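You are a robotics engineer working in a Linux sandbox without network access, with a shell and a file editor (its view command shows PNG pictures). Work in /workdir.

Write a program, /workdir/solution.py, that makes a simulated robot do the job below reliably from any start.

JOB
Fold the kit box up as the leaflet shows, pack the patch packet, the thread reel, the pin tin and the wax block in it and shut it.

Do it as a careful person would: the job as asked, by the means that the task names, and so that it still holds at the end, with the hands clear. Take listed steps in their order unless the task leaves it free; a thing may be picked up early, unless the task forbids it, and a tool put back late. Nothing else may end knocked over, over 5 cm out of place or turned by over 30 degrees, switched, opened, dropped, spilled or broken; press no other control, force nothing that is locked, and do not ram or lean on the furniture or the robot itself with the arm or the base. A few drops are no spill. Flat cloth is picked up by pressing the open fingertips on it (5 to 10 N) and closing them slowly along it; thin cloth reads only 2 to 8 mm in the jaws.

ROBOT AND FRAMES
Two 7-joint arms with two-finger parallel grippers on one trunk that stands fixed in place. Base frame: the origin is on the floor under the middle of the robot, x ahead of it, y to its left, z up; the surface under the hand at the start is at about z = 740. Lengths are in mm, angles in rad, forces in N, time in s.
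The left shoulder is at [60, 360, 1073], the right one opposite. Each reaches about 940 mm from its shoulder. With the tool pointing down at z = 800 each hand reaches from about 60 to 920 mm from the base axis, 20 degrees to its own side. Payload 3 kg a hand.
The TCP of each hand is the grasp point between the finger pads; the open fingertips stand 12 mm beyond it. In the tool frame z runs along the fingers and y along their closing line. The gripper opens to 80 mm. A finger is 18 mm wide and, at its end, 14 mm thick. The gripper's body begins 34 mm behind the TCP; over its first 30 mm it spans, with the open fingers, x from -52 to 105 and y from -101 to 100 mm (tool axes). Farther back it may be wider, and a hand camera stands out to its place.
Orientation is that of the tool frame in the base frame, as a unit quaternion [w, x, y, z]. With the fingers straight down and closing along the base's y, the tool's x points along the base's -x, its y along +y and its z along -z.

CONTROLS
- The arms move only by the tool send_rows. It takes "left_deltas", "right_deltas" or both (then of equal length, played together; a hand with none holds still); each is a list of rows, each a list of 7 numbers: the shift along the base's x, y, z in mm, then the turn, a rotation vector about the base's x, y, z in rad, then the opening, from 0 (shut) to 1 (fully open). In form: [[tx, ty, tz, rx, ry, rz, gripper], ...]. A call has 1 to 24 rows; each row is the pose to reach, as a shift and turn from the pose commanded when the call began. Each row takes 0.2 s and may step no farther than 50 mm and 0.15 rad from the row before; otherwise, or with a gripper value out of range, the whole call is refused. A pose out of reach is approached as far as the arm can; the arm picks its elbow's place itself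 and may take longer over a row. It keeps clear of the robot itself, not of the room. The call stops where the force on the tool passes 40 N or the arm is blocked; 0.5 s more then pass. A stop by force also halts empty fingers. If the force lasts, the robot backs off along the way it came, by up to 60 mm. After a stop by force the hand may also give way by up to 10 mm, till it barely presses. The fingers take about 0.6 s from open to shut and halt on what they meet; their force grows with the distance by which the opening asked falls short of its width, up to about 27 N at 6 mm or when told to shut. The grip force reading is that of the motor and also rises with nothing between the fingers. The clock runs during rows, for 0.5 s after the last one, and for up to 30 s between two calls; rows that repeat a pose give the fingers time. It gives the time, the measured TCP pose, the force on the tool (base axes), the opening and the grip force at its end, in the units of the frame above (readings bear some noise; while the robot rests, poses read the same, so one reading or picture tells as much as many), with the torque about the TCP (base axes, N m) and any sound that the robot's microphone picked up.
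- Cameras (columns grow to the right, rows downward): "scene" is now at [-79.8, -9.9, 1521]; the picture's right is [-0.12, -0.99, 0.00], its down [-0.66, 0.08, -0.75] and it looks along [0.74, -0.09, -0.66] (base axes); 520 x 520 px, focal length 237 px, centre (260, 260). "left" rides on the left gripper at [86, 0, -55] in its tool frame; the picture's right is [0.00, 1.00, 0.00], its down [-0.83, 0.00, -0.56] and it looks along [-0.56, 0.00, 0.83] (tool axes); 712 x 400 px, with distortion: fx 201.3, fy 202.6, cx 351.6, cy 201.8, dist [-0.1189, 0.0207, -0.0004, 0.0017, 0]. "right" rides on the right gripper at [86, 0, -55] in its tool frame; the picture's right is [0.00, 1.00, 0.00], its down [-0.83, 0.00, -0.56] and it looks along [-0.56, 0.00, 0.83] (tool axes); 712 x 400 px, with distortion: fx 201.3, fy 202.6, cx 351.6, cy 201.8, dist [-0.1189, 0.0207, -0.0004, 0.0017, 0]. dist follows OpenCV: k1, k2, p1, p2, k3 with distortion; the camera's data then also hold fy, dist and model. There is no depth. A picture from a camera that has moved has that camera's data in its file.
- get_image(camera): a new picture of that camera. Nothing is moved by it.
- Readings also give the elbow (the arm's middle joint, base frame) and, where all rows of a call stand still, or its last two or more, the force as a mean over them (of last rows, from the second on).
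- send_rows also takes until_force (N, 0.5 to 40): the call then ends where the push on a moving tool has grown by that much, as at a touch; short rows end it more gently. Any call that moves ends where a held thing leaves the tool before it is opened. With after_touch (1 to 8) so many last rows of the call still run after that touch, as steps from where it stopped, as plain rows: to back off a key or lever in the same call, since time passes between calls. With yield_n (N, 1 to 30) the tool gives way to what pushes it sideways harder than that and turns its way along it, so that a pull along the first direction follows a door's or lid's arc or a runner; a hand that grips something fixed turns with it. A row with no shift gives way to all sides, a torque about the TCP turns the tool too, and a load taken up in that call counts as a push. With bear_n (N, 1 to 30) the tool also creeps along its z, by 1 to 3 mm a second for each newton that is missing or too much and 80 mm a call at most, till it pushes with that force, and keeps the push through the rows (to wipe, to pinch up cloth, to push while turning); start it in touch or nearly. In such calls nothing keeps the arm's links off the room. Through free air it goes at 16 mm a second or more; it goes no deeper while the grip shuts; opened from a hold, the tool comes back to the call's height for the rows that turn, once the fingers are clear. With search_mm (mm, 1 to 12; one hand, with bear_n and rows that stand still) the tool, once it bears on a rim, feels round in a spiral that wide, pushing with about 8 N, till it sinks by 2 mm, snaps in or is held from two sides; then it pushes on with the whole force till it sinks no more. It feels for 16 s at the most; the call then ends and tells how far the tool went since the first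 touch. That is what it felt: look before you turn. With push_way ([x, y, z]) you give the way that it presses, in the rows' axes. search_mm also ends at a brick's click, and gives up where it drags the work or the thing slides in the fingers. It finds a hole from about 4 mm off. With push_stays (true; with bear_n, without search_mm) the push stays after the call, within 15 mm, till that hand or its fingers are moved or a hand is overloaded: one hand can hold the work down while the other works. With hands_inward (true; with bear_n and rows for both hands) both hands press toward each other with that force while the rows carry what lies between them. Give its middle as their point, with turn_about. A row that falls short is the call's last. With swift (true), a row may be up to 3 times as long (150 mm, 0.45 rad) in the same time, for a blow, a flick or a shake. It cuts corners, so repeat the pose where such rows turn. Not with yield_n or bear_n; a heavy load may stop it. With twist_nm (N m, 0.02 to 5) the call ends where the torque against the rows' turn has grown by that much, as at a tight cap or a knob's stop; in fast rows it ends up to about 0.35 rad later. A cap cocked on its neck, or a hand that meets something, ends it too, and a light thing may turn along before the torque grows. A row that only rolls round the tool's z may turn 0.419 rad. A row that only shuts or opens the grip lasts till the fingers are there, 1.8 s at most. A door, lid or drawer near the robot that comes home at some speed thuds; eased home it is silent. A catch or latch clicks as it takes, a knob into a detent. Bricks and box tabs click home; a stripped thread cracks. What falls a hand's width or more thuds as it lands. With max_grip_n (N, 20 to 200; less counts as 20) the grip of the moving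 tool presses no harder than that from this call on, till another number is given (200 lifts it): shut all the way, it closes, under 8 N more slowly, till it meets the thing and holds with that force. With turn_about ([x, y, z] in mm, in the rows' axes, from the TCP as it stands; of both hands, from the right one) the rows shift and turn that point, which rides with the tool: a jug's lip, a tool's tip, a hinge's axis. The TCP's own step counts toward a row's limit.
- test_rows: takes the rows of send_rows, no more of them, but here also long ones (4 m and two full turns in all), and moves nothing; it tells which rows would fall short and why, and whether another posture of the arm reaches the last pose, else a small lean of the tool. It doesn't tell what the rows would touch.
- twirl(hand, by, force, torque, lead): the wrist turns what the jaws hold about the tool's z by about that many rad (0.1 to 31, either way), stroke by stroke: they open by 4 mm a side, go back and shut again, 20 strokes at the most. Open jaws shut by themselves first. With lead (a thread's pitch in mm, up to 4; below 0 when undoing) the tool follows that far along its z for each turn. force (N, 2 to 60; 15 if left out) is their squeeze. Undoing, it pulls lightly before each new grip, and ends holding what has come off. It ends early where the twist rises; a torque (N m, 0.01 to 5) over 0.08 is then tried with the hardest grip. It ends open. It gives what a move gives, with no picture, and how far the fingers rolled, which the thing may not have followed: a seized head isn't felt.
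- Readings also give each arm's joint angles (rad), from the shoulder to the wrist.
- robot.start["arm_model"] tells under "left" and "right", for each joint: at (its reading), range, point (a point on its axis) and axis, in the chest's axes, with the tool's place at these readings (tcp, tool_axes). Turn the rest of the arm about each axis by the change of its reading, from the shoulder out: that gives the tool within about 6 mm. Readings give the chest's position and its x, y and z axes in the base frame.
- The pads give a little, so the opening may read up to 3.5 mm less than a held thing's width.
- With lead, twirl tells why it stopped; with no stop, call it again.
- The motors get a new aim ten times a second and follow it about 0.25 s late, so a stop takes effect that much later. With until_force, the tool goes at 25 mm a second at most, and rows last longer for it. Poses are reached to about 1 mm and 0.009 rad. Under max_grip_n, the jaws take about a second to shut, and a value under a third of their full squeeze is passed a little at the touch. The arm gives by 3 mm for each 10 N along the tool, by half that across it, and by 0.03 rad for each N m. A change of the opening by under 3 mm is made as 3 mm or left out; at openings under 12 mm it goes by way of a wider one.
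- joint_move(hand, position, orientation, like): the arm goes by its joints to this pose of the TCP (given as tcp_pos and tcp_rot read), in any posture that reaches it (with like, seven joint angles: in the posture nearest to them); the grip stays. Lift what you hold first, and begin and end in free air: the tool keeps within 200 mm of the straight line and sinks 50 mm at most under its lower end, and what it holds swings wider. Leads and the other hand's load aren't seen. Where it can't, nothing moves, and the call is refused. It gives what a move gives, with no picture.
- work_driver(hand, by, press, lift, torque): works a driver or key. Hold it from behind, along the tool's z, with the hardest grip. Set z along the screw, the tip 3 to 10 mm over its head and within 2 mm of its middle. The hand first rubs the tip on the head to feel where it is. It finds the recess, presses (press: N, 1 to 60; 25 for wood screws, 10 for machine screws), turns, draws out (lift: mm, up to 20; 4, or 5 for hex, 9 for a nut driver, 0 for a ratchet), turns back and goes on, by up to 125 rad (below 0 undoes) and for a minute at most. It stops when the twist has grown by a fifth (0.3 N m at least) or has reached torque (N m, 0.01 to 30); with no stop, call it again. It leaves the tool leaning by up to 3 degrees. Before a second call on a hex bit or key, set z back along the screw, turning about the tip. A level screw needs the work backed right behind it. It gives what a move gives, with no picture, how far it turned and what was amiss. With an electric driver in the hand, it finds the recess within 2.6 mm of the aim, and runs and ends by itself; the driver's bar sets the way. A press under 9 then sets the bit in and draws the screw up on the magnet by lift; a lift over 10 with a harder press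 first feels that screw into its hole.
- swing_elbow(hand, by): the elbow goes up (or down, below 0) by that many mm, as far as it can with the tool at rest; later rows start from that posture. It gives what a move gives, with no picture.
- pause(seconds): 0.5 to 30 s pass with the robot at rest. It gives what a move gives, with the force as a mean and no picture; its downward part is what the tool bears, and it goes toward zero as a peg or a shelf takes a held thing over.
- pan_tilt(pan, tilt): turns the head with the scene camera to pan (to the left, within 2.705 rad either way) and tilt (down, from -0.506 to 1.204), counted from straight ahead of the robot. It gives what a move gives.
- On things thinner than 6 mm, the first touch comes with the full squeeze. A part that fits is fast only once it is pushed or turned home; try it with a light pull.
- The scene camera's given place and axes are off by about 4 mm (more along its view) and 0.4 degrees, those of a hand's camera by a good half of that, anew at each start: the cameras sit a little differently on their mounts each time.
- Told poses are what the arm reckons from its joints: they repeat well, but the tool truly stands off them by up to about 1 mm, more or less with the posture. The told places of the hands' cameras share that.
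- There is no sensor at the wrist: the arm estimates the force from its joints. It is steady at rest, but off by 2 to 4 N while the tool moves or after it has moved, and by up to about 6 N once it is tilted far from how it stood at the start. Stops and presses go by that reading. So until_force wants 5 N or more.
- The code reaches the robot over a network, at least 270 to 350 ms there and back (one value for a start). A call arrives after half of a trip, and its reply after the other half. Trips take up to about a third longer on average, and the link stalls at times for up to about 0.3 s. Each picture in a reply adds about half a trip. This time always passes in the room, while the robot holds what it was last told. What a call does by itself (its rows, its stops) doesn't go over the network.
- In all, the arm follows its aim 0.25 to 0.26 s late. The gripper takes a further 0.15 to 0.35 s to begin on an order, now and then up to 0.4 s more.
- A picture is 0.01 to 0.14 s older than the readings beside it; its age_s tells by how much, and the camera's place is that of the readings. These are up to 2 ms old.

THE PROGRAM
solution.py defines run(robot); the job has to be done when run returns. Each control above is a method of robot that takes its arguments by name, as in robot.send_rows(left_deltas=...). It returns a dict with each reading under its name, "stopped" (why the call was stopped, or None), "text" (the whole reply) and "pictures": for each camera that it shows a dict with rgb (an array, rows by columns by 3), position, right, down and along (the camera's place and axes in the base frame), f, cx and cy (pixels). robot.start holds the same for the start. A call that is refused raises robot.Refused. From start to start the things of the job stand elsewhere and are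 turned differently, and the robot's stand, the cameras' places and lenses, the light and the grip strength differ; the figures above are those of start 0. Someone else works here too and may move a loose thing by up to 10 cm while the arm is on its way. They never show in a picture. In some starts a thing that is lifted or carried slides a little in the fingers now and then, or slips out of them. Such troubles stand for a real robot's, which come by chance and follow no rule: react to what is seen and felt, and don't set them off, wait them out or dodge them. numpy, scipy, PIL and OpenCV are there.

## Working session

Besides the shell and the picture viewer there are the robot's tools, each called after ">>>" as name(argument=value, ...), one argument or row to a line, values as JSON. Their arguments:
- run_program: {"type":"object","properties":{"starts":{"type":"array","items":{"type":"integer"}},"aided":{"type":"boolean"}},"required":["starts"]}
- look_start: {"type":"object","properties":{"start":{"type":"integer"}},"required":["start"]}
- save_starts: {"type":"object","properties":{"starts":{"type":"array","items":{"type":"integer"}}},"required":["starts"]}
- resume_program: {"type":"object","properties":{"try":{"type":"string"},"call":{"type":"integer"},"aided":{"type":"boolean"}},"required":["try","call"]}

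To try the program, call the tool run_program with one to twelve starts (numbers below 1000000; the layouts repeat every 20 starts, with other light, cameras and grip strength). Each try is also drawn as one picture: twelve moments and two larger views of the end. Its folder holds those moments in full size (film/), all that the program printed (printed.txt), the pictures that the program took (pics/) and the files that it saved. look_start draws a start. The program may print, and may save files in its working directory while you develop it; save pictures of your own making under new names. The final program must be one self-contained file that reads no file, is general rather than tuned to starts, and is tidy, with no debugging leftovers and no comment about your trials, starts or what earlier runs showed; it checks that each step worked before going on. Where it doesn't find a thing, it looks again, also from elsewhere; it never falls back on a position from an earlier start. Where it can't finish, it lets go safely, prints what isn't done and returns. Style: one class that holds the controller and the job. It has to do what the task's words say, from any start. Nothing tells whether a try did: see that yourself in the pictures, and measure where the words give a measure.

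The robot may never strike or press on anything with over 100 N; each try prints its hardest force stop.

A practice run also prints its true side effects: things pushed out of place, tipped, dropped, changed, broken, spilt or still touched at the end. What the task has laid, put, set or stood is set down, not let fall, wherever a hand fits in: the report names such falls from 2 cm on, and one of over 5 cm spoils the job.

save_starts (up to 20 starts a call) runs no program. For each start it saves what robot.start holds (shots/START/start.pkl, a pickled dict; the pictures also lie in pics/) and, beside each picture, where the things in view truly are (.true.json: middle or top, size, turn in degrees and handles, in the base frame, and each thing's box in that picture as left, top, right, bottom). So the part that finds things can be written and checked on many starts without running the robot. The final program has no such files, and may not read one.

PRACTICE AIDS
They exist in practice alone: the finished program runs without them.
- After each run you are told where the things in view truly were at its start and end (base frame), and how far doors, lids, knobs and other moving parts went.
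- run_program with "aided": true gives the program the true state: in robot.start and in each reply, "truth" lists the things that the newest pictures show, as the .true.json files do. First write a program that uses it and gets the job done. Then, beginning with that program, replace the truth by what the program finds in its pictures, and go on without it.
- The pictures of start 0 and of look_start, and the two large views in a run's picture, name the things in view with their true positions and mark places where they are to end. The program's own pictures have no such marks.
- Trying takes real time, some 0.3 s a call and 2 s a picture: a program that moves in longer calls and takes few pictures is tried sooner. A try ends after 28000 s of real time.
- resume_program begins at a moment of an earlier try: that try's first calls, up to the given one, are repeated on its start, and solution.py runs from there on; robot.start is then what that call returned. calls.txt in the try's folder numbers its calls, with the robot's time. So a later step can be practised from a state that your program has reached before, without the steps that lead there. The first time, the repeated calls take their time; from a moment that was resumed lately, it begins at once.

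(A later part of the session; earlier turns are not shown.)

```bash
cd /workdir && sed -n 420,900p main.py
```

```text
                'pale': np.minimum((-0.17 - yellow) / 0.05, (red + yellow + light / 4 + 0.43) / 0.1),
                'dark': (cv2.medianBlur(light, 5) + cv2.GaussianBlur(light, (0, 0), 6) - 2 * light - 0.3) / 0.3,
                'cloth': (-0.42 - red) / 0.1,
                'bare': np.maximum(table, mat)}
        view.update({name: np.clip(fit, -4, 1) * view['seen'] for name, fit in fits.items()}, light=light)
        return view

    def mounted(self, view, error):
        """The view from a camera that sits off its told place by this shift and turn."""
        position, axes = view['told']
        return {**view, 'position': position + error[:3] @ axes, 'matrix': view['lens'] @ turn(error[3:]) @ axes}

    def hands_in_view(self, camera):
        solids = []
        for hand in (L, R):
            pose = self.measured(hand)
            parts = hand_solids(pose[6])
            if hand == camera:
                parts = [cuboid(-22, 22, -98, 98, -60, -34)] + parts[4:]
            solids += [edge_points(part, 12) @ tool_axes(pose).T + pose[:3] for part in parts]
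        return solids

    def card_sample(self, view, colour):
        """The card's colour: read off the box, or before that is found, judged from the table's."""
        if self.box is None:
            table = self.outline(view, [placed(cuboid(350, 900, -400, 300, 0, 0), (0, 0, 0))])
            samples = colour[table & view['seen'] > 0]
            warmth = samples[:, 0] + samples[:, 1]
            low, high = np.percentile(warmth, (5, 95))
            return np.median(samples[np.abs(warmth - 0.58 * high - 0.42 * low) < 0.08], axis=0) + (0.12, 0.125, -0.22)
        card = self.outline(view, self.box_solids()) & view['seen'] > 0
        if card.sum() < 500:
            raise RuntimeError('the box is not in view')
        return np.median(colour[card], axis=0)

    def project(self, view, points):
        """Pixels of base frame points, and whether they lie in front of the camera."""
        points = (points - view['position']) @ view['matrix'].T
        return points[..., :2] / np.maximum(points[..., 2:], 8), points[..., 2] > 8

    def outline(self, view, solids, grow=0):
        """Mask of the pixels that these convex solids cover."""
        mask = np.zeros(view['seen'].shape, np.uint8)
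        for solid in solids:
            pixels, ahead = self.project(view, solid)
            if ahead.sum() > 2:
                cv2.fillConvexPoly(mask, cv2.convexHull(np.round(16 * pixels[ahead]).astype(np.int32)), 1, shift=4)
        return cv2.dilate(mask, np.ones((2 * grow + 1,) * 2, np.uint8)) if grow else mask

    def rim(self, view, solids, outer=True):
        """Points on the rims of convex solids, as blends of their corners, with normals in the picture."""
        corners = np.vstack(solids)
        pixels, ahead = self.project(view, corners)
        blends, normals, first = [np.zeros((0, len(corners)))], [np.zeros((0, 2))], 0
        for solid in solids:
            own = np.arange(first, first + len(solid))
            first += len(solid)
            if not ahead[own].all():
                continue
            hull = own[cv2.convexHull(pixels[own].astype(np.float32), returnPoints=False)[:, 0]]
            for a, b in zip(hull, np.roll(hull, -1)):
                count, (du, dv) = int(np.linalg.norm(corners[a] - corners[b]) / 3.4), pixels[b] - pixels[a]
                if count and np.hypot(du, dv) > 2:
                    blend = np.zeros((count, len(corners)))
                    blend[:, a] = (np.arange(count) + 0.5) / count
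                    blend[:, b] = 1 - blend[:, a]
                    blends.append(blend)
                    normals.append(np.tile(np.array([dv, -du]) / np.hypot(du, dv), (count, 1)))
        blends, normals = np.vstack(blends), np.vstack(normals)
        if not len(blends):
            return blends, normals
        across = self.project(view, blends @ corners)[0][:, None] + normals[:, None] * [[-5], [0], [2.5], [5]]
        keep = sample(view['seen'], across).min(axis=1) > 0
        if outer:
            keep &= sample(self.outline(view, solids), across[:, 2:]).max(axis=1) == 0
        return blends[keep], normals[keep]

    def edges(self, image, pixels, normals, reach):
        """For each pixel, how far along its normal the image drops most, and by how much."""
        offsets = np.arange(-reach - 2, reach + 2.1, 0.5)
        lines = pixels[:, None] + normals[:, None] * offsets[:, None]
        profile = sum(sample(image, lines + k * normals[:, None, ::-1] * (1, -1)) for k in (-1.5, 0, 1.5)) / 3
        drop, offsets = profile[:, :-6] - profile[:, 6:], offsets[3:-3]
        best = np.clip((np.minimum(drop, 2 + drop / 10) * (1 - 0.4 * (offsets / reach) ** 2)).argmax(axis=1),
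                       1, len(offsets) - 2)
        a, b, c = (drop[np.arange(len(best)), best + k] for k in (-1, 0, 1))
        return offsets[best] + np.clip((a - c) / np.minimum(a - 2 * b + c, -1e-6), -2, 2) / 4, b

    def fit(self, model, values, spread, reach=14):
        """Adjust values till the model's rims lie on edges. The model gives (view, colour, solids) triples.

        Returns the values and the share of the rims that has an edge under it.
        """
        first = np.array(values, float)
        values, share = first.copy(), 0.0
        for reach in np.geomspace(reach, 3, 7):
            rows, misses, hits = [np.diag(1 / np.array(spread, float))], [(first - values) / spread], []
            nudged = [model(values + step) for step in 0.05 * np.eye(len(values))]
            for k, (view, colour, solids) in enumerate(model(values)):
                blends, normals = self.rim(view, solids)
                if not len(blends):
                    continue
                points = blends @ np.vstack(solids)
                pixels = self.project(view, points)[0]
                zoom = np.maximum(1, 230 / np.linalg.norm(points - view['position'], axis=1, keepdims=True))
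                offsets, drops = self.edges(view[colour], pixels, normals * zoom, reach)
                slopes = [((self.project(parts[k][0], blends @ np.vstack(parts[k][2]))[0] - pixels)
                           * normals / zoom).sum(1) for parts in nudged]
                weights = 0.5 * np.clip(drops, 0, 1) / np.sqrt(1 + (3 * offsets / reach) ** 2)
                rows.append(np.array(slopes).T / 0.05 * weights[:, None])
                misses.append(offsets * weights)
                hits += list((np.abs(offsets) < 2) & (drops > 0.5))
            values += np.linalg.lstsq(np.vstack(rows), np.concatenate(misses), rcond=None)[0]
            share = np.sum(hits) / max(len(hits), 16)
        return values, share

    def best_cover(self, view, solids, place, span):
        """The place, within this span of the given one, where the solids cover most card."""
        card = np.maximum(view['card'], -1)

        def cover(place):
            mask = self.outline(view, [placed(solid, place) for solid in solids])
            return cv2.mean(card, mask)[0] * cv2.countNonZero(mask)

        for steps in ((30, 30, 10), (10, 10, 3)):
            x, y, yaw = (step * np.arange(-(half // step), half // step + 1) for half, step in zip(span, steps))
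            place = max(place + np.array(np.meshgrid(x, y, yaw)).reshape(3, -1).T, key=cover)
            span = (20, 20, 6)
        return place

    def top_view(self, view, colour, area, height, cell):
        """A colour's map over the area (x0, x1, y0, y1) at this height; rows go along y."""
        x, y = np.meshgrid(np.arange(*area[:2], cell), np.arange(*area[2:], cell))
        pixels, ahead = self.project(view, np.dstack([x, y, np.full(x.shape, TABLE + height)]))
        return np.maximum(sample(view[colour], pixels), -1) * ahead

    def search(self, view, looks, area, yaws, cell):
        """The place in the area where a thing's top matches best, and how well (1 at best)."""
        corners = np.vstack(sum(looks.values(), []))
        maps = {colour: self.top_view(view, colour, area, corners[:, 2].max(), cell) for colour in looks}
        rim = round(10 / cell)
        half = int(np.hypot(corners[:, 0], corners[:, 1]).max() / cell) + rim + 1
        best = (None, -9)
        for yaw in yaws:
            matches = []
            for colour, solids in looks.items():
                inner = np.zeros((2 * half + 1,) * 2, np.uint8)
                for solid in solids:
                    pixels = np.round(placed(solid, (0, 0, yaw))[:, :2] / cell + half).astype(np.int32)
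                    cv2.fillConvexPoly(inner, cv2.convexHull(pixels), 1)
                outer = cv2.dilate(inner, np.ones((2 * rim + 1,) * 2, np.uint8)) - inner
                matches.append(cv2.filter2D(maps[colour], -1, (inner / inner.sum() - outer / outer.sum()) / 2,
                                            borderType=cv2.BORDER_CONSTANT))
            match = (np.min(matches, axis=0) + np.mean(matches, axis=0)) / 2
            row, column = np.unravel_index(match.argmax(), match.shape)
            if match.max() > best[1]:
                best = (np.array([area[0] + column * cell, area[2] + row * cell, yaw], float), match.max())
        return best

    # ---- Seeing the box ----

    def panels(self, **angles):
        """The panels in the box frame, folded as far as is known."""
        fold = {**self.fold, **angles}
        frames, solids = {}, []
        for name, (parent, point, axis, outline) in PANELS.items():
            rotation, shift = frames.get(parent, (np.eye(3), np.array([0, 0, MID])))
            if parent:
                bend, point = turn(np.array([*axis, 0]) * fold[name]), np.array([*point, 0])
                rotation, shift = rotation @ bend, shift + rotation @ (point - bend @ point)
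            frames[name] = rotation, shift
            solids.append(prism(outline, -1.2, 1.2) @ rotation.T + shift)
        return solids

    def box_solids(self, place=None, **angles):
        return [placed(panel, self.box if place is None else place) for panel in self.panels(**angles)]

    def fit_box(self, view, place, reach=20):
        """Fit the box's place to the picture; tells whether it fits well."""
        panels = self.panels()
        place, share = self.fit(lambda place: [(view, 'card', [placed(panel, place) for panel in panels])],
                                place, (10, 10, 4), reach)
        if share > 0.55:
            self.box = place
        return share > 0.55

    def find_box_in(self, view):
        """Find the box anew; if it is not where it was, search round about."""
        if not self.fit_box(view, self.box):
            if not self.fit_box(view, self.best_cover(view, self.panels(), self.box, (120, 120, 30))):
                raise RuntimeError('the box is not seen clearly')
        return view

    def look(self, camera):
        return self.find_box_in(self.view(camera))

    def angle(self, view, panel, low, high):
        """The angle within these bounds at which the panel's edges show best."""
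        still = self.box_solids(**{panel: low - 1})

        def showing(angle):
            total = 0.0
            for solid, before in zip(self.box_solids(**{panel: angle}), still):
                blends, normals = self.rim(view, [solid], outer=False) if np.any(solid != before) else ([], [])
                if len(blends):
                    across = self.project(view, blends @ solid)[0][:, None] + normals[:, None] * [[-1.5], [1.5]]
                    card = np.clip(-np.diff(sample(view['card'], across))[:, 0], 0, 1)
                    light = np.clip(np.diff(sample(view['light'], across))[:, 0] / 0.2, -1, 1)
                    edge = np.unique(normals, axis=0, return_inverse=True)[1].ravel()
                    total += card.sum() + np.abs(np.bincount(edge, light)).sum()
            return total

        best = max(np.arange(low, high + 1, 2.0), key=showing)
        self.fold[panel] = max(best + np.arange(-1.5, 2, 0.5), key=showing)
        return self.fold[panel]

    def check(self, camera, panel, expected, scan, good):
        """Look whether a panel has come to stand at a good angle."""
        self.fold[panel] = expected
        view = self.view(camera)
        self.fit_box(view, self.box)
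        angle = self.angle(view, panel, *scan)
        if not good[0] <= angle <= good[1]:
            raise RuntimeError(f'the {panel} stands at {angle:.0f} degrees')

    def find_box(self):
        """Find the flat box with the head's camera."""
        for hand in (L, R):
            self.rest(hand)
        self.box = None
        self.card_colour.clear()
        view = self.view('scene')
        place, _ = self.search(view, {'card': self.panels()}, (200, 1000, -640, 400), range(0, 360, 4), 6)
        if not self.fit_box(view, place, 8):
            self.robot.pan_tilt(pan=float(np.arctan2(place[1], place[0])), tilt=0.9)
            raise RuntimeError('the box is not seen')

    def calibrate(self, hand):
        """Find how a hand's camera sits on its mount, from views of the box from three sides."""
        self.rest(OTHER[hand])
        shoulder = np.array(SHOULDER[hand][:2])
        reach = self.box[:2] - shoulder
        spot = shoulder + reach * min(1, 660 / np.linalg.norm(reach))
        views = []
        for azimuth in self.wrist_middle(hand, spot) + np.sign(WRIST_MIDDLE[hand]) * np.array([-90, 0, 90]):
            self.travel(hand, self.at(hand, 0, 0, 150, azimuth, place=(*spot, 0)))
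            views.append(self.view(hand))
        panels = self.panels()

        def model(values):
            solids = [placed(panel, values[6:]) for panel in panels]
            return [(self.mounted(view, values[:6]), 'card', solids) for view in views]

        values, share = self.fit(model, [*self.mount[hand], *self.box], (4, 4, 4, 0.4, 0.4, 0.4, 20, 20, 5), 24)
        if share < 0.68:
            self.find_box()
            raise RuntimeError('the views of the box do not agree')
        self.mount[hand], self.box = values[:6], values[6:]

    # ---- Seeing the things ----

    def without(self, view, solids, colours, value=-1):
        """The view with these solids painted over in the colours' maps."""
        hidden = self.outline(view, solids, grow=2) > 0
        return {**view, **{colour: np.where(hidden, np.float32(value), view[colour]) for colour in colours}}

    def leaflet_solids(self):
        return [] if self.leaflet is None else [placed(LEAFLET_STAND, self.leaflet)]

    def find_leaflet(self, views):
        views = [self.without(view, self.box_solids(), ['card'], 0) for view in views]
        place = self.best_cover(views[-1], LEAFLET_FIGURES, np.array([820, -200, 0]), (120, 270, 0))
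        place, share = self.fit(lambda place: [(view, 'card', [placed(figure, place) for figure in LEAFLET_FIGURES])
                                               for view in views], place, (10, 10, 2), 9)
        self.leaflet = place if share > 0.35 else None

    def fit_thing(self, view, name, place, height=0):
        looks = THINGS[name]['looks']
        return self.fit(lambda place: [(view, colour, [placed(solid, place, height) for solid in solids])
                                       for colour, solids in looks.items()], place, (8, 8, 15), 9)

    def seat(self, view, name, grip):
        """How far towards the camera a thing seems to sit in the upright left hand's jaws."""
        pose = self.measured(L)
        pad = pose[:3] + tool_axes(pose) @ PAD

        def model(values):
            place = (*(pad[:2] + values[0] * way(pose[3])), pose[3] - grip[0])
            return [(view, colour, [placed(solid, place, pad[2] - TABLE - PAD_HEIGHT + values[1]) for solid in solids])
                    for colour, solids in THINGS[name]['looks'].items()]

        return self.fit(model, (0, 0), (12, 5), 24)[0][0]

    def find_thing(self, views, name, area):
        """Look for a thing within the area; notes its place and tells whether it was seen."""
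        thing = THINGS[name]
        others = [placed(THINGS[other]['solid'], place) for other, place in self.things.items()
                  if other != name and THINGS[other]['looks'].keys() & thing['looks'].keys()]
        found = []
        for view in views:
            view = self.without(view, others + self.leaflet_solids(), thing['looks'])
            found.append((*self.search(view, thing['looks'], area, range(0, thing['symmetry'], 12), 3), view))
        place, match, view = max(found, key=lambda result: result[1])
        height = 2 * MID if self.in_box(place) else 0
        place, share = max((self.fit_thing(view, name, place + (0, 0, yaw), height) for yaw in (0, -20, 20)),
                           key=lambda result: result[1])
        seen = match > 0.36 and share > 0.4
        if seen:
            self.things[name] = place
        return seen

    def in_box(self, place):
        return bool(np.all(np.abs(local((*place[:2], 0), self.box)[:2]) < (73, 64)))

    def survey(self, names):
        """Find the leaflet, the room on the table and these things with the left hand's camera."""
        self.rest(R)
        views, missing = [], list(names)
        for name in names:
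            self.things.pop(name, None)
        for place in ((470, 170, 180), (640, 170, 180), (560, -20, 160), (560, 330, 200), (560, 120, 90)):
            self.rise(L, 160)
            self.fly(L, [self.at(L, 0, 0, 290, 0, place=place)])
            views.append(self.view(L) if views or not self.fold['back wall'] else self.look(L))
            if len(views) >= 2:
                if self.leaflet is None:
                    self.find_leaflet(views)
                self.map_table(views)
                missing = [name for name in missing if not self.find_thing(views, name, BENCH)]
                if not missing:
                    return
        raise RuntimeError(f'the {missing[0]} is not seen')

    def map_table(self, views):
        """Note where the table is bare and where cloth lies on it."""
        bare, cloth = (np.max([cv2.medianBlur(self.top_view(view, colour, BENCH, height, 5), 5) for view in views], 0)
                       for colour, height in (('bare', 0), ('cloth', 30)))
        bare = cv2.morphologyEx((bare > 0).astype(np.uint8), cv2.MORPH_CLOSE, np.ones((15, 15), np.uint8))
        self.bare = 5 * cv2.distanceTransform(np.pad(bare[1:-1, 1:-1], 1), cv2.DIST_L2, 3)
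        rows, columns = np.nonzero(cv2.morphologyEx((cloth > 0).astype(np.uint8), cv2.MORPH_OPEN,
                                                    np.ones((8, 8), np.uint8))[::2, ::2])
        self.clutter = np.array([(BENCH[0] + 10 * x, BENCH[2] + 10 * y, TABLE + z)
                                 for y, x in zip(rows, columns) for z in (20, 60)]).reshape(-1, 3)

    # ---- Handling the things ----

    def obstacles(self, name, things):
        """Points on all that the hand must keep off when it handles this thing."""
        solids = self.box_solids() + [placed(THINGS[other]['solid'], place)
                                      for other, place in things.items() if other != name]
        points = [edge_points(solid) for solid in solids] + [self.clutter]
        for wedge in self.leaflet_solids():
            points += [edge_points(wedge, 8), np.linspace(np.linspace(wedge[0], wedge[3], 25),
                                                          np.linspace(wedge[4], wedge[7], 25), 30).reshape(-1, 3)]
        points = np.vstack(points)
        return points[points[:, 2] > TABLE + 4.5]

    def clearance(self, pose, points):
        """How near the gripper at this pose comes to the points; 25 counts as far."""
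        points = (points[np.linalg.norm(points[:, :2] - pose[:2], axis=1) < 260] - pose[:3]) @ tool_axes(pose)
        gaps = [np.linalg.norm(np.maximum(np.maximum(solid.min(0) - points, points - solid.max(0)), 0), axis=1)
                for solid in hand_solids(pose[6])]
        return np.min(gaps, initial=25)

    def gripping(self, place, grip, height=0, opening=None):
        """The left hand's pose for a grip (azimuth, width, lean, play, shift) on a thing at this place."""
        azimuth, width, lean, play, shift = grip
        return self.at(L, *shift * way(azimuth), PAD_HEIGHT + height, azimuth,
                       width + 2 * play if opening is None else opening, lean * way(azimuth), PAD, place)

    def choose_grip(self, name, upright, things=None):
        """The best grip on a thing, or None. An upright one, across its narrow way, fits into the box."""
        things = things or self.things
        place, points, grips = things[name], self.obstacles(name, things), THINGS[name]['grips']
        best = (-np.inf, None)
        for (azimuth, width, off), lean, play, side in itertools.product(
                grips, (0,) if upright else (0, -15, 15, -28, 28, -38, -46), (9, 4), (0, 1)):
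            grip = (azimuth, width, lean, play, side * off * int(np.sign(lean)))
            pose = self.gripping(place, grip)
            if ((side and not grip[4]) or (upright and width > grips[0][1])
                    or not self.reaches(L, pose, WRIST_FAR + 8 if upright else WRIST_FARTHEST)):
                continue
            room = self.clearance(pose, points)
            merit = (room + play - abs(lean) / 4 - 3 * side - width / 10 - max(0, self.stretch(L, pose) - WRIST_FAR)
                     - abs(pose[3] - self.wrist_middle(L, pose)) / 40)
            if room > (4 if upright else 2) and merit > best[0]:
                best = (merit, grip)
        return best[1]

    def pick(self, name, upright):
        """Take a thing with the left hand and lift it a little; returns the grip and the seat in it."""
        for _ in range(4):
            before = self.things[name]
            grip = self.choose_grip(name, upright)
            if grip is None:
                raise RuntimeError(f'the hand finds no room at the {name}')
            self.rise(L, 130)
            over = self.gripping(before, grip, 85)
            self.fly(L, [self.changed(over, rise=max(0, self.aim[L][2] - over[2]) / 2), over])
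            area = (before[0] - 190, before[0] + 190, before[1] - 190, before[1] + 190)
            if not self.find_thing([self.view(L)], name, area):
                self.survey([name])
            place = self.things[name]
            symmetry = THINGS[name]['symmetry']
            place[2] = before[2] + (place[2] - before[2] + symmetry / 2) % symmetry - symmetry / 2
            if np.abs(place - before).max() > 12:
                continue
            self.fly(L, [self.gripping(place, grip, 40 if self.in_box(place) else 28)], 25)
            near, share = self.fit_thing(self.view(L), name, place)
            if share > 0.4 and np.abs(near - place)[:2].max() < 5:
                break
        else:
            raise RuntimeError(f'the {name} does not lie still')
        floor = 2 * MID if self.in_box(place) else 0
        self.move({L: [self.gripping(place, grip, floor)]}, 5, until_force=10)
        if self.reply['stopped']:
            raise RuntimeError(f'the fingers meet something at the {name}')
        self.gripped[L] = name
        self.set_jaws(L, 0, max_grip_n=20)
        self.check_grip(grip)
        seat = self.seat(self.view(L), name, grip) if upright else None
        self.move({L: [self.gripping(place, grip, OVER_WALL if floor else CARRY, 0)]}, 12)
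        self.check_grip(grip)
        return grip, seat

    def check_grip(self, grip):
        if not -6 < self.reply['left_width'] - grip[1] < 4:
            raise RuntimeError(f'the {self.gripped[L]} is not in the fingers')

    def lower(self, place, grip, floor=0):
        """Lower the held thing till it stands; returns how far above the floor that is."""
        self.check_grip(grip)
        self.move({L: [self.gripping(place, grip, floor + 1, 0)]}, 4, until_force=8)
        self.check_grip(grip)
        return self.aim[L][2] - self.gripping(place, grip, floor)[2]

    def release(self, place, grip):
        self.things[self.gripped[L]] = np.array(place, float)
        self.move({L: [self.changed(self.aim[L], rise=-1.5)]})
        self.set_jaws(L, grip[1] + 6)
        self.gripped[L] = None
        self.move({L: [self.changed(self.aim[L], rise=55)]}, 12)

    def carry(self, name, grip, place):
        """Carry the held thing to over a place; it stays low unless something tall is on the way."""
        points = self.obstacles(name, self.things)
        tall = points[points[:, 2] > TABLE + CARRY - 5, :2]
        path = np.linspace(self.things[name][:2], place[:2], 30)
        radius = max(np.hypot(*THINGS[name]['solid'][:, :2].T).max(), grip[1] / 2 + 26)
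        free = np.linalg.norm(tall[:, None] - path, axis=2).min(initial=np.inf) > radius + 12
        self.move({L: [self.gripping(there, grip, CARRY if free else OVER_WALL, 0)
                       for there in (self.things[name], place)]}, 25, 5)
        self.check_grip(grip)

    def in_the_way(self, points, margin=14):
        """Whether any of these points lies where the box or the fingers at work on it will go."""
        blank = (-138, 138, -191, 328)
        zones = [(between(self.box, FRONT_STATION, share), blank) for share in np.linspace(0, 1, 14)]
        zones += [(self.box, (0, 185, -65, 65)), (FRONT_STATION, (-195, 195, -150, 65)),
                  (FRONT_STATION, (-5, 40, -285, 0)), (BACK_STATION, (-130, 130, -130, 390))]
        for place, (x0, x1, y0, y1) in zones:
            x, y, _ = local(points, place).T
            if np.any((x > x0 - margin) & (x < x1 + margin) & (y > y0 - margin) & (y < y1 + margin)):
                return True
        return False

    def parking(self, name, grip):
        """A place near by for the thing, out of the way and easy to take it from."""
        start, points = self.things[name], self.obstacles(name, self.things)
        rim = edge_points(THINGS[name]['solid'], 15)
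        spots = [(x, y) for x in range(380, 781, 20) for y in range(0, 481, 20)]
        spots.sort(key=lambda spot: np.hypot(*(spot - start[:2])))
        free = [other for other in self.unpacked() if other != name and self.choose_grip(other, False, self.but(name))]
        for room, others in ((30, free), (12, free), (12, [])):
            for spot in spots:
                for yaw in start[2] + np.array([0, 30, -30, 60, -60, 90, -90]):
                    place = np.array([*spot, yaw])
                    outline = placed(rim, place)
                    cells = ((outline[:, :2] - BENCH[::2]) / 5).astype(int)
                    pose, things = self.gripping(place, grip), {**self.things, name: place}
                    if (sample(self.bare, cells[None]).min() > room and not self.in_the_way(outline, 24)
```

```bash
cd /workdir && sed -n 900,1349p main.py
```

```text
                    if (sample(self.bare, cells[None]).min() > room and not self.in_the_way(outline, 24)
                            and np.linalg.norm(points[:, None, :2] - outline[::3, :2], axis=2).min() > room + 10
                            and self.reaches(L, pose) and self.clearance(pose, points) > room / 2
                            and self.choose_grip(name, True, things)
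                            and all(self.choose_grip(other, False, things) for other in others)):
                        return place
        raise RuntimeError(f'there is no room to put the {name} aside')

    def but(self, name):
        return {other: place for other, place in self.things.items() if other != name}

    def unpacked(self):
        return [name for name in THINGS if name not in self.things or not self.in_box(self.things[name])]

    def put_aside(self, name):
        """Move a thing to a better place; first its neighbour, if that keeps the hand from it."""
        for other in self.unpacked():
            if (other != name and not self.choose_grip(name, False)
                    and self.choose_grip(name, False, self.but(other)) and self.choose_grip(other, False)):
                self.put_aside(other)
        grip, _ = self.pick(name, upright=False)
        place = self.parking(name, grip)
        self.carry(name, grip, place)
        self.lower(place, grip)
        self.release(place, grip)

    def clear_table(self):
        """Put aside what lies in the way of the folding."""
        for _ in range(4):
            self.survey(THINGS)
            names = [name for name, place in self.things.items()
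                     if self.in_the_way(placed(edge_points(THINGS[name]['solid']), place))]
            if not names:
                return
            for name in names:
                self.put_aside(name)
        raise RuntimeError(f'the {names[0]} stays in the way')

    def pack(self, name):
        """Put a thing into its slot in the box, unless it lies in the box already."""
        self.survey([other for other in THINGS if other == name or other in self.unpacked()])
        if self.in_box(self.things[name]):
            return
        if not self.choose_grip(name, True):
            self.put_aside(name)
        grip, seat = self.pick(name, upright=True)
        x, y, last_y = THINGS[name]['slot']

        def slot(y):
            return np.array([*placed((x, y, 0), self.box)[:2], self.box[2] + 270 - grip[0]])

        def over(y, height):
            return self.gripping(slot(y), grip, height, 0)

        self.carry(name, grip, slot(-175))
        self.fly(L, [over(-175, OVER_WALL), over(min(y, 0), OVER_WALL)], 25)
        self.check_grip(grip)
        view = self.view(L)
        slid = self.seat(view, name, grip) - seat
        held = placed(THINGS[name]['solid'], slot(min(y, 0) - slid), OVER_WALL)
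        self.find_box_in({**view, 'seen': view['seen'] & (1 - self.outline(view, [held], grow=12))})
        y += slid
        self.fly(L, [over(y, OVER_WALL)], 25)
        for _ in range(3):
            height = self.lower(slot(y), grip, 2 * MID)
            if height < 12:
                break
            # It stands on a wall or on its neighbour.
            y += -5 * np.sign(y - slid) if height > 35 else -3
            self.move({L: [self.changed(self.aim[L], rise=6), over(y, 2 * MID + height + 6)]}, 4)
        self.move({L: [over(last_y + slid, 2 * MID + height + 0.5)]}, 4, until_force=8)
        self.release(slot(last_y), grip)
        self.travel(L, self.at(L, 0, 0, 150, 270, 80))
        x, y, _ = self.box
        if not (self.find_thing([self.look(L)], name, (x - 130, x + 130, y - 130, y + 130))
                and self.in_box(self.things[name])):
            raise RuntimeError(f'the {name} is not seen in the box')

    # ---- Ways to fold ----

    def lift_edge(self, hand, panel, spot, azimuth):
        """Break a flat panel's crease in: bear on its cut edge with a finger's back and swing it up."""
        out, crease, length = EDGES[panel]
        other = OTHER[hand]
        pinning = self.aim[other].copy()
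        against = np.array([*(turn([0, 0, self.box[2]])[:2, :2] @ out), 0, 0, 0, 0, 0])

        def edge(angle, bite, z=-0.7):
            return self.at(hand, *(out * (crease + length * cos(angle) + FINGER - bite) + spot),
                           z + length * sin(angle), azimuth)

        self.travel(hand, edge(0, -12, 90), edge(0, -12, 14))
        self.move({hand: [edge(0, -8, 4)] + [edge(0, -6, z) for z in (2.4, 1.6, 1.2, 0.9, 0.6, 0.3, 0, -0.3, -0.7)]}, 2)
        swing = [(0, bite) for bite in np.arange(-4.5, 4.6, 1.5)] + [
            (0, 7), (2, 10), (5, 12), (9, 12), (13, 12), (18, 12), (24, 12), (30, 12), (36, 11), (42, 10),
            (48, 8), (54, 7), (60, 6)]
        shares = [max(0, bite - 3) / 2 for _, bite in swing]
        self.move({hand: [edge(angle, bite - share) for (angle, bite), share in zip(swing, shares)],
                   other: [pinning + against * share for share in shares]})
        self.move({hand: [edge(60, bite) for bite in (0, -6, -16, -30, -45)], other: [pinning]})
        self.travel(hand, self.at(hand, *(out * (crease + length + 25) + spot), 130, azimuth))
        self.check(hand, panel, 26, (0, 60), (LIFTED, 60))

    def push_over(self, hand, panel, spot, azimuth, top, seconds=0, lean=(0, 0), face=FINGER):
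        """Fold a raised panel far past upright, since it springs back by nearly half."""
        out, crease, length = EDGES[panel]
        radius = length - 8.5

        def finger(distance, z, share=0):
            return self.at(hand, *(out * (crease + distance + face) + spot), z, azimuth, 0, np.multiply(lean, share))

        def pushing(angle, off=0):
            share = np.clip(angle / 60 - 1, 0, 1)
            if angle <= 90:
                return finger(length * cos(angle) + MID * sin(angle) + off,
                              max(5, MID + length * sin(angle) - 9.5), share)
            return finger(radius * cos(angle) + MID * sin(angle), MID + radius * sin(angle) - MID * cos(angle), share)

        first = np.clip(self.fold[panel] - 14, 15, 75)
        self.travel(hand, self.changed(pushing(first, 12), 90), self.changed(pushing(first, 12), rise=9))
        slow = 12 if top > 150 else 3
        self.move({hand: [pushing(first, 7)] + [pushing(angle) for angle in np.arange(top - 18, first, -7)[::-1]]
                   + [pushing(angle) for angle in np.linspace(top - 16, top, slow)]}, 8)
        if seconds:
            self.robot.pause(seconds=seconds)
        self.move({hand: [pushing(angle) for angle in np.arange(top, 90, -10)]
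                   + [finger(25, radius), finger(45, radius), finger(45, 90)]}, 14)
        self.travel(hand, finger(45, 130))

    def slide_box(self, hand, x, y, azimuth, station, play):
        """Slide the box to a station by an upright panel that the hand has pinched."""
        start, first = self.box, self.aim[hand][3]
        poses = []
        for share in np.linspace(0, 1, 12):
            place = between(start, station, share)
            poses.append(self.at(hand, x, y, 23, azimuth, place=place))
            poses[-1][3] = first + place[2] - start[2]
        self.move({hand: poses}, 15, 4)
        self.box = np.array(station, float)
        self.set_jaws(hand, play)
        self.gripped[hand] = None
        self.rise(hand, 130)
        self.look(hand)
        if np.abs(self.box - station)[:2].max() > 30 or abs(wrap(self.box[2] - station[2])) > 8:
            raise RuntimeError('the box has not come along')

    def swing_ear(self, side, end, top):
        """Fold a side's ear at the front (-1) or back (1) end with the flank of the left fingers."""
        s = SIGN[side]
        flip = 90 - 90 * s + 90 * (end + 1)

        def flank(angle, z=17, off=0):
            along, outward = np.array([-s * sin(angle), end * cos(angle)]), np.array([s * cos(angle), end * sin(angle)])
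            held = np.clip(angle, -25, 140)
            half = 9 * cos(angle - held) + FINGER * abs(sin(angle - held))
            pose = self.at(L, *((s * 88, end * EAR_Y) + 44 * along + (MID + half + off) * outward), z,
                           flip + s * end * 60)
            pose[3] += s * end * (held - 60)
            return pose

        first = np.clip(self.fold[f'{side} {"front" if end < 0 else "back"} ear'], -45, 60)
        self.travel(L, flank(first, HOVER, 20))
        self.move({L: [flank(first, off=20)]}, 25)
        self.move({L: [flank(first, off=6)] + [flank(angle) for angle in np.arange(top, first, -7)[::-1]]}, 7)
        self.move({L: [flank(angle) for angle in np.linspace(top, 78, 11)] + [flank(78, off=10), flank(78, 85, 10)]}, 25)

    def nudge_side(self, side):
        """Push a side back upright; folding its ear has drawn it out."""
        s = SIGN[side]

        def beside(gap, z):
            return self.at(L, s * (88 + FINGER + gap), -50, z, 90 - 180 * s)

        self.fly(L, [beside(25, 85), beside(25, 36), beside(10, 36)], 25)
        self.move({L: [beside(-2.5, 36)] * 2}, 2)
        self.move({L: [beside(15, 36), beside(15, HOVER)]}, 25)

    def lid_pose(self, wall, lid, distance, lean, bite=0):
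        """The right hand behind the lid, its tip so far from the lid's crease, at these two angles."""
        crease, length = (FLOOR_Y, MID) + WALL * way(wall), FLAP_Y - LID_Y + MID
        if wall + lid + lean < 90:
            y, z = crease + (length - bite) * way(wall + lid) - (length - distance) * way(90 - lean)
        else:
            y, z = crease + distance * way(wall + lid) + (MID - bite) * way(wall + lid - 90)
        return self.at(R, 0, y, z, 90, 0, (0, lean), TIP_CORNER)

    def press_front(self):
        """Hold the tray down by its front wall, with the left hand leaning out of the lid's way."""
        self.travel(R, self.at(R, 0, 400, 200, 90, 0, (0, 20)))
        self.travel(L, self.at(L, 0, -40, 200, 270, 80))
        self.look(L)
        self.pin(L, 0, -83, 270, 0, (0, -38), z=54, force=14)

    def lid_path(self):
        """The right hand's poses from behind the leaning lid to where it holds the back wall upright."""
        first = np.clip(self.fold['back wall'] - 15, 15, 70)
        return [self.lid_pose(wall, 0, 130 - 2 * max(0, wall - 70), 45) for wall in np.arange(90, first - 1, -5)[::-1]]

    def stand_lid(self):
        self.travel(R, self.at(R, 0, 330, 170, 90, 0, (0, 30)), self.at(R, 0, 330, 60, 90, 0, (0, 45), TIP_CORNER))
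        self.move({R: self.lid_path()}, 20)
        self.move({R: [self.lid_pose(90, 2, 40, 45, 1)]}, 10)

    # ---- The steps ----

    def turn_box(self):
        """Raise the right side and slide the box by it to where both arms reach it."""
        right_works = (self.box[2] % 360 > 172 and self.reaches(L, self.at(L, -20, -105, 3, 180))
                       and self.reaches(R, self.at(R, 165, 55, 0, 90)))
        hand, end = (R, 1) if right_works else (L, -1)
        if self.fold['right side'] < LIFTED:
            self.set_up(hand, (165, 45 * end, 90 * end), -25, -45 * end, 180)
            self.lift_edge(hand, 'right side', (0, 45 * end), 90 * end)
        self.set_up(hand, (165, 55 * end, 90 * end), -20, -105 * end, 180, 80)
        self.push_over(hand, 'right side', (0, 55 * end), 90 * end, 100)
        self.check(hand, 'right side', 49, (0, 90), (30, 90))

        def astride(share, z=22):
            return self.at(hand, SIDE_X + 16 * share, 55 * end, z, 90 * end, 80 * share)

        self.fly(hand, [astride(1, 90), astride(1)], 25)
        self.gripped[hand] = 'right side'
        self.move({hand: [astride(share) for share in np.linspace(1, 0, 8)]})
        if not 0.5 < self.set_jaws(hand, 0) < 6:
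            raise RuntimeError('the right side is not in the fingers')
        self.rest(OTHER[hand])
        self.slide_box(hand, SIDE_X, 55 * end, 90 * end, FRONT_STATION, 80)
        self.rest(hand)

    def fold_side(self, side):
        panel, s = side + ' side', SIGN[side]
        if self.fold[panel] < LIFTED:
            self.set_up(L, (165 * s, -45, 270), -25 * s, 45, 0)
            self.lift_edge(L, panel, (0, -45), 270)
        self.set_up(L, (145 * s, -55, 270), 0, 105, 0, 80)
        again = self.fold[panel] > 70
        self.push_over(L, panel, (0, -55), 270, 170 if again else 164, 25 if again else 15, (0, -6))
        self.fold.update({side + ' front ear': -36, side + ' back ear': -36})
        self.check(L, panel, 93, (30, 120), (88, 104))

    def fold_ear(self, side, end):
        panel = f'{side} {"front" if end < 0 else "back"} ear'
        if end < 0:
            self.set_up(L, (60 * SIGN[side], -90, 270), 0, 165, 0, 80)
        else:
            self.set_up(L, (60 * SIGN[side], 40, 270), 0, 305, 90, 80, (0, 8))
        self.swing_ear(side, end, (162 if end < 0 else 165) + (6 if self.fold[panel] > 60 else 0))
        if end < 0:
            self.nudge_side(side)
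        self.travel(L, self.at(L, 40 * SIGN[side], -40 if end < 0 else 90, 130, 270))
        self.fold[side + ' side'] = 90
        self.check(L, panel, 88, (-50, 120), (80, 100))

    def fold_front(self):
        """Raise the front wall and roll its top and inner wall over the ears till the tabs click in."""
        x = 18
        self.set_up(L, (x, -220, 0), -55, 95, 180, 80)
        if self.fold['inner wall'] < LIFTED:
            self.lift_edge(L, 'inner wall', (x, 0), 0)

        def rolling(wall, roll):
            total = wall + roll
            top = (-FLOOR_Y, MID) + WALL * way(180 - wall) + 6.7 * way(180 - wall - 0.55 * roll)
            reach = 48.2 if total <= 90 else 38.2 if total <= 180 else np.interp(total, (180, 260), (24.2, 26))
            y, z = top + reach * way(180 - total) + MID * way(270 - total)
            y, z = y - (FINGER if total <= 180 else 0), max(5, z - 10) if total <= 90 else z
            opening = 42 if total < 180 else y + 86.1
            return self.at(L, x, y - opening / 2, z, 0, opening)

        def astride(y, z, opening):
            return self.at(L, x, y, z, 0, opening)

        def righting(wall, opening, lean, rise=0):
            y, z = (-FLOOR_Y, MID + rise) + 40 * way(180 - wall) + 4.5 * way(270 - wall)
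            return self.at(L, x, y, z, 0, opening, (0, -lean), (0, opening / 2, TIP[2]))

        stages = [(0, 10), (0, 30), (10, 45), (40, 50), (65, 52), (85, 55), (91, 70), (91, 89), (90, 110),
                  (90, 130), (90, 150), (90, 165), (90, 178)]
        if self.fold['front wall'] < 30:
            self.travel(L, astride(-235, 90, 42), astride(-235, 14, 42))
            self.move({L: [astride(-230, 5, 42), rolling(*stages[0])]}, 4)
        else:
            # A wall that has sprung back is stood up with the outer finger first.
            stages = stages[9:]
            self.travel(L, righting(25, 80, 28, 90), righting(25, 80, 28))
            self.move({L: [righting(wall, 80, 28) for wall in range(30, 94, 7)]
                       + [righting(93, opening, 28) for opening in (70, 60, 50, 42, 42)]}, 5)
            self.move({L: [rolling(*stages[0])]}, 3, 3)
        self.fold.update({'front wall': 52, 'wall top': 25, 'inner wall': 77})
        for a, b in zip(stages, stages[1:]):
            self.move({L: [rolling(*angles) for angles in np.linspace(a, b, 5)[1:]]}, 5)
        # The jaws bring the tabs over their slots, then the palm presses the wall's top.
        heard = self.move({L: [astride(-83, 24, 14), astride(-82, 12, 14)]}, 2)
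        for opening, y, z in ((9, -81, -1), (0, -80, -1), (9, -84, -4)):
            if heard.count('click') < 2:
                self.move({L: [astride(y, 11, self.aim[L][6])]}, 3)
                self.set_jaws(L, opening, max_grip_n=20)
                heard += self.move({L: [astride(y, z, opening)] * 3}, 2)
        self.set_jaws(L, 14)
        self.move({L: [astride(-80, 10, 14), astride(-EAR_Y, 14, 40), astride(-EAR_Y, 14, 40),
                       astride(-EAR_Y, HOVER, 40)]}, 10)
        self.travel(L, astride(-60, 150, 80))
        if 'click' not in heard:
            raise RuntimeError('the tabs have not clicked in')
        self.fold.update({'wall top': 82, 'inner wall': 97, 'left front ear': 90, 'right front ear': 90})
        self.check(L, 'front wall', 90, (0, 110), (82, 98))

    def draw_box_on(self):
        """Slide the box by its front wall to where both arms reach its lid."""
        self.rest(R)
        self.travel(L, self.at(L, 0, -EAR_Y, 130, 0, 40))
        self.look(L)
        self.fly(L, [self.at(L, 0, -EAR_Y, z, 0, 40) for z in (80, 22)], 20)
        self.gripped[L] = 'front wall'
        if not 5 < self.set_jaws(L, 0) < 14:
            raise RuntimeError('the front wall is not in the fingers')
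        self.slide_box(L, 0, -EAR_Y, 0, BACK_STATION, 40)

    def fold_wing(self, side):
        panel, s = side + ' lid wing', SIGN[side]
        if self.fold[panel] < LIFTED:
            self.set_up(L, (151 * s, 200, 270), -30 * s, 288, 90 + 90 * s, 0, (-12 if s > 0 else 4, 0))
            self.lift_edge(L, panel, (0, 200), 270)
        self.set_up(L, (140 * s, 202, 270), 0, 308, 90, 80, (0, 10))
        self.push_over(L, panel, (0, 202), 270, 176, 12 if self.fold[panel] > 70 else 3, (0, -10))
        self.check(L, panel, 96, (20, 130), (88, 115))

    def fold_flap(self):
        """Crease the flap to short of square, so that it will spring against the inner wall and hold."""
        pin = (20, 165, 270, 0, (0, -15))
        if self.fold['lid flap'] < LIFTED:
            self.set_up(R, (-30, 355, 180), *pin)
            self.lift_edge(R, 'lid flap', (-30, 0), 180)
        self.set_up(R, (0, 350, 90), *pin)
        top = 142 + (2 * (72 - self.fold['lid flap']) if self.fold['lid flap'] > 55 else 0)
        self.push_over(R, 'lid flap', (0, 0), 90, top, 0, (0, 10), face=9)
        self.stand_by(L, self.aim[L])
        self.travel(R, self.at(R, 40, 250, 130, 180, 80))
        self.check(R, 'lid flap', 72, (20, 110), (60, 100))

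    def fold_back_wall(self):
        """Raise the lid by its left wing, then stand the back wall upright; it stays leaning back."""
        def on_wing(angle, opening=0, off=0):
            y, z = (FLOOR_Y, MID) + 140 * way(angle) + 21 * way(angle + 90) + off * way(angle + 52)
            return self.at(R, -LID_X, y, z, 90, opening, (0, 38 - angle))

        self.rise(L)
        self.press_front()
        if self.fold['back wall'] < 15:
            self.fly(R, [on_wing(0, 30, 110), on_wing(0, 30, 40)])
            self.move({R: [on_wing(0, 30)]}, 10)
            self.gripped[R] = 'left lid wing'
            if not 0.5 < self.set_jaws(R, 0) < 6:
                raise RuntimeError('the wing is not in the fingers')
            self.move({R: [on_wing(angle) for angle in np.linspace(3, 60, 16)]}, 12)
            self.move({R: [on_wing(angle) for angle in np.linspace(55, 28, 6)]}, 20)
            self.set_jaws(R, 30)
            self.gripped[R] = None
            self.move({R: [on_wing(28, 30, 90)]}, 20)
            self.fold['back wall'] = 27
        self.stand_lid()
        self.robot.pause(seconds=10)
        self.move({R: self.lid_path()[::-1] + [self.at(R, 0, 330, 60, 90, 0, (0, 45), TIP_CORNER)]}, 20)
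        self.travel(R, self.at(R, 0, 400, 200, 90, 0, (0, 20)))
        self.travel(L, self.at(L, -110, 40, 170, 270))
        self.check(L, 'back wall', 50, (0, 90), (30, 90))

    def shut(self):
        """Swing the lid down, tuck its flap in behind the inner wall and press it home."""
        def closing(lid, bite=1):
            return self.lid_pose(90, lid, 38, np.interp(lid, (0, 40, 65, 90), (45, 45, 25, 0)), bite)

        def tucking(y, z):
            return self.at(L, 0, y, z, 270, 0, (0, -38), TIP_CORNER)

        self.press_front()
        self.stand_lid()
        self.move({R: [closing(lid) for lid in (*range(5, 61, 5), 63, 65)]}, 4)
        self.pins[L] = False
        self.move({L: [tucking(-76, 65), tucking(-110, 65), tucking(-110, 93)]}, 5)
        for y, z, bite in ((-92, 93, 1), (-84, 92, 2), (-76, 90, 3), (-68, 87, 3.5), (-64, 83, 4),
                           (-64, 75, 5.5), (-66, 67, 7.5)):
            self.move({L: [tucking(y, z)], R: [closing(65, bite)]}, 3)
        self.move({R: [closing(75, 4)]}, 2)
        self.move({L: [tucking(-76, 70), tucking(-110, 77), tucking(-140, 110)]}, 5)
        for lid, bite in ((80, 4), (85, 4), (90, 3), (90, 6)):
            self.move({R: [closing(lid, bite)]}, 2)
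        self.move({R: [closing(90, -3), closing(90, -20)]}, 2)
        self.rest(R)
        self.robot.pause(seconds=5)
        self.fold.update({'back wall': 89, 'lid flap': 87})
        self.travel(L, self.at(L, -20, -30, 150, 180, 80), self.at(L, -20, -30, 100, 180, 80))
        self.check(L, 'lid', 92, (0, 96), (86, 100))

    # ---- The job ----

    def let_go(self):
        """Set down or release what the hands hold, and lift them clear."""
        for hand in (L, R):
            if self.gripped[hand] in THINGS and self.reply[hand + '_width'] > 20:
                self.move({hand: [self.changed(self.aim[hand], PAD_HEIGHT - 6)]}, 4, until_force=8)
            if self.gripped[hand]:
                self.set_jaws(hand, min(80, self.reply[hand + '_width'] + (8 if self.gripped[hand] in THINGS else 30)))
                self.gripped[hand] = None
            self.move({hand: [self.changed(self.aim[hand], rise=20)]}, 4, until_force=25)
            self.pins[hand] = False
            self.rise(hand, 130)

    def attempt(self, step, *arguments, tries=3):
        for _ in range(tries):
            try:
                step(*arguments)
                return True
            except (RuntimeError, self.robot.Refused) as trouble:
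                print(f'{step.__name__} {" ".join(map(str, arguments))}: {trouble}')
                try:
                    self.let_go()
                except (RuntimeError, self.robot.Refused) as trouble:
                    print(f'letting go: {trouble}')
        return False

    def steps(self):
        return [
            ('find the box', self.find_box),
            ('set up the right camera', self.calibrate, R),
            ('set up the left camera', self.calibrate, L),
            ('clear the table', self.clear_table),
            ('turn the box', self.turn_box),
            *((f'fold the {side} side', self.fold_side, side) for side in (L, R)),
            *((f'fold the {side} front ear', self.fold_ear, side, -1) for side in (L, R)),
            ('fold the front wall', self.fold_front),
            ('draw the box on', self.draw_box_on),
            *((f'fold the {side} back ear', self.fold_ear, side, 1) for side in (R, L)),
            *((f'fold the {side} wing', self.fold_wing, side) for side in (L, R)),
            ('fold the flap', self.fold_flap),
            ('fold the back wall', self.fold_back_wall),
            *((f'pack the {name}', self.pack, name) for name in THINGS),
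            ('shut the lid', self.shut)]

    def run(self):
        steps = self.steps()
        while steps and self.attempt(*steps[0][1:]):
            steps.pop(0)
        for hand in (R, L):
            self.attempt(self.rest, hand, tries=2)
        print('Not done: ' + ', '.join(step[0] for step in steps) if steps else 'The box is packed and shut.')


def run(robot):
    KitBoxJob(robot).run()
```

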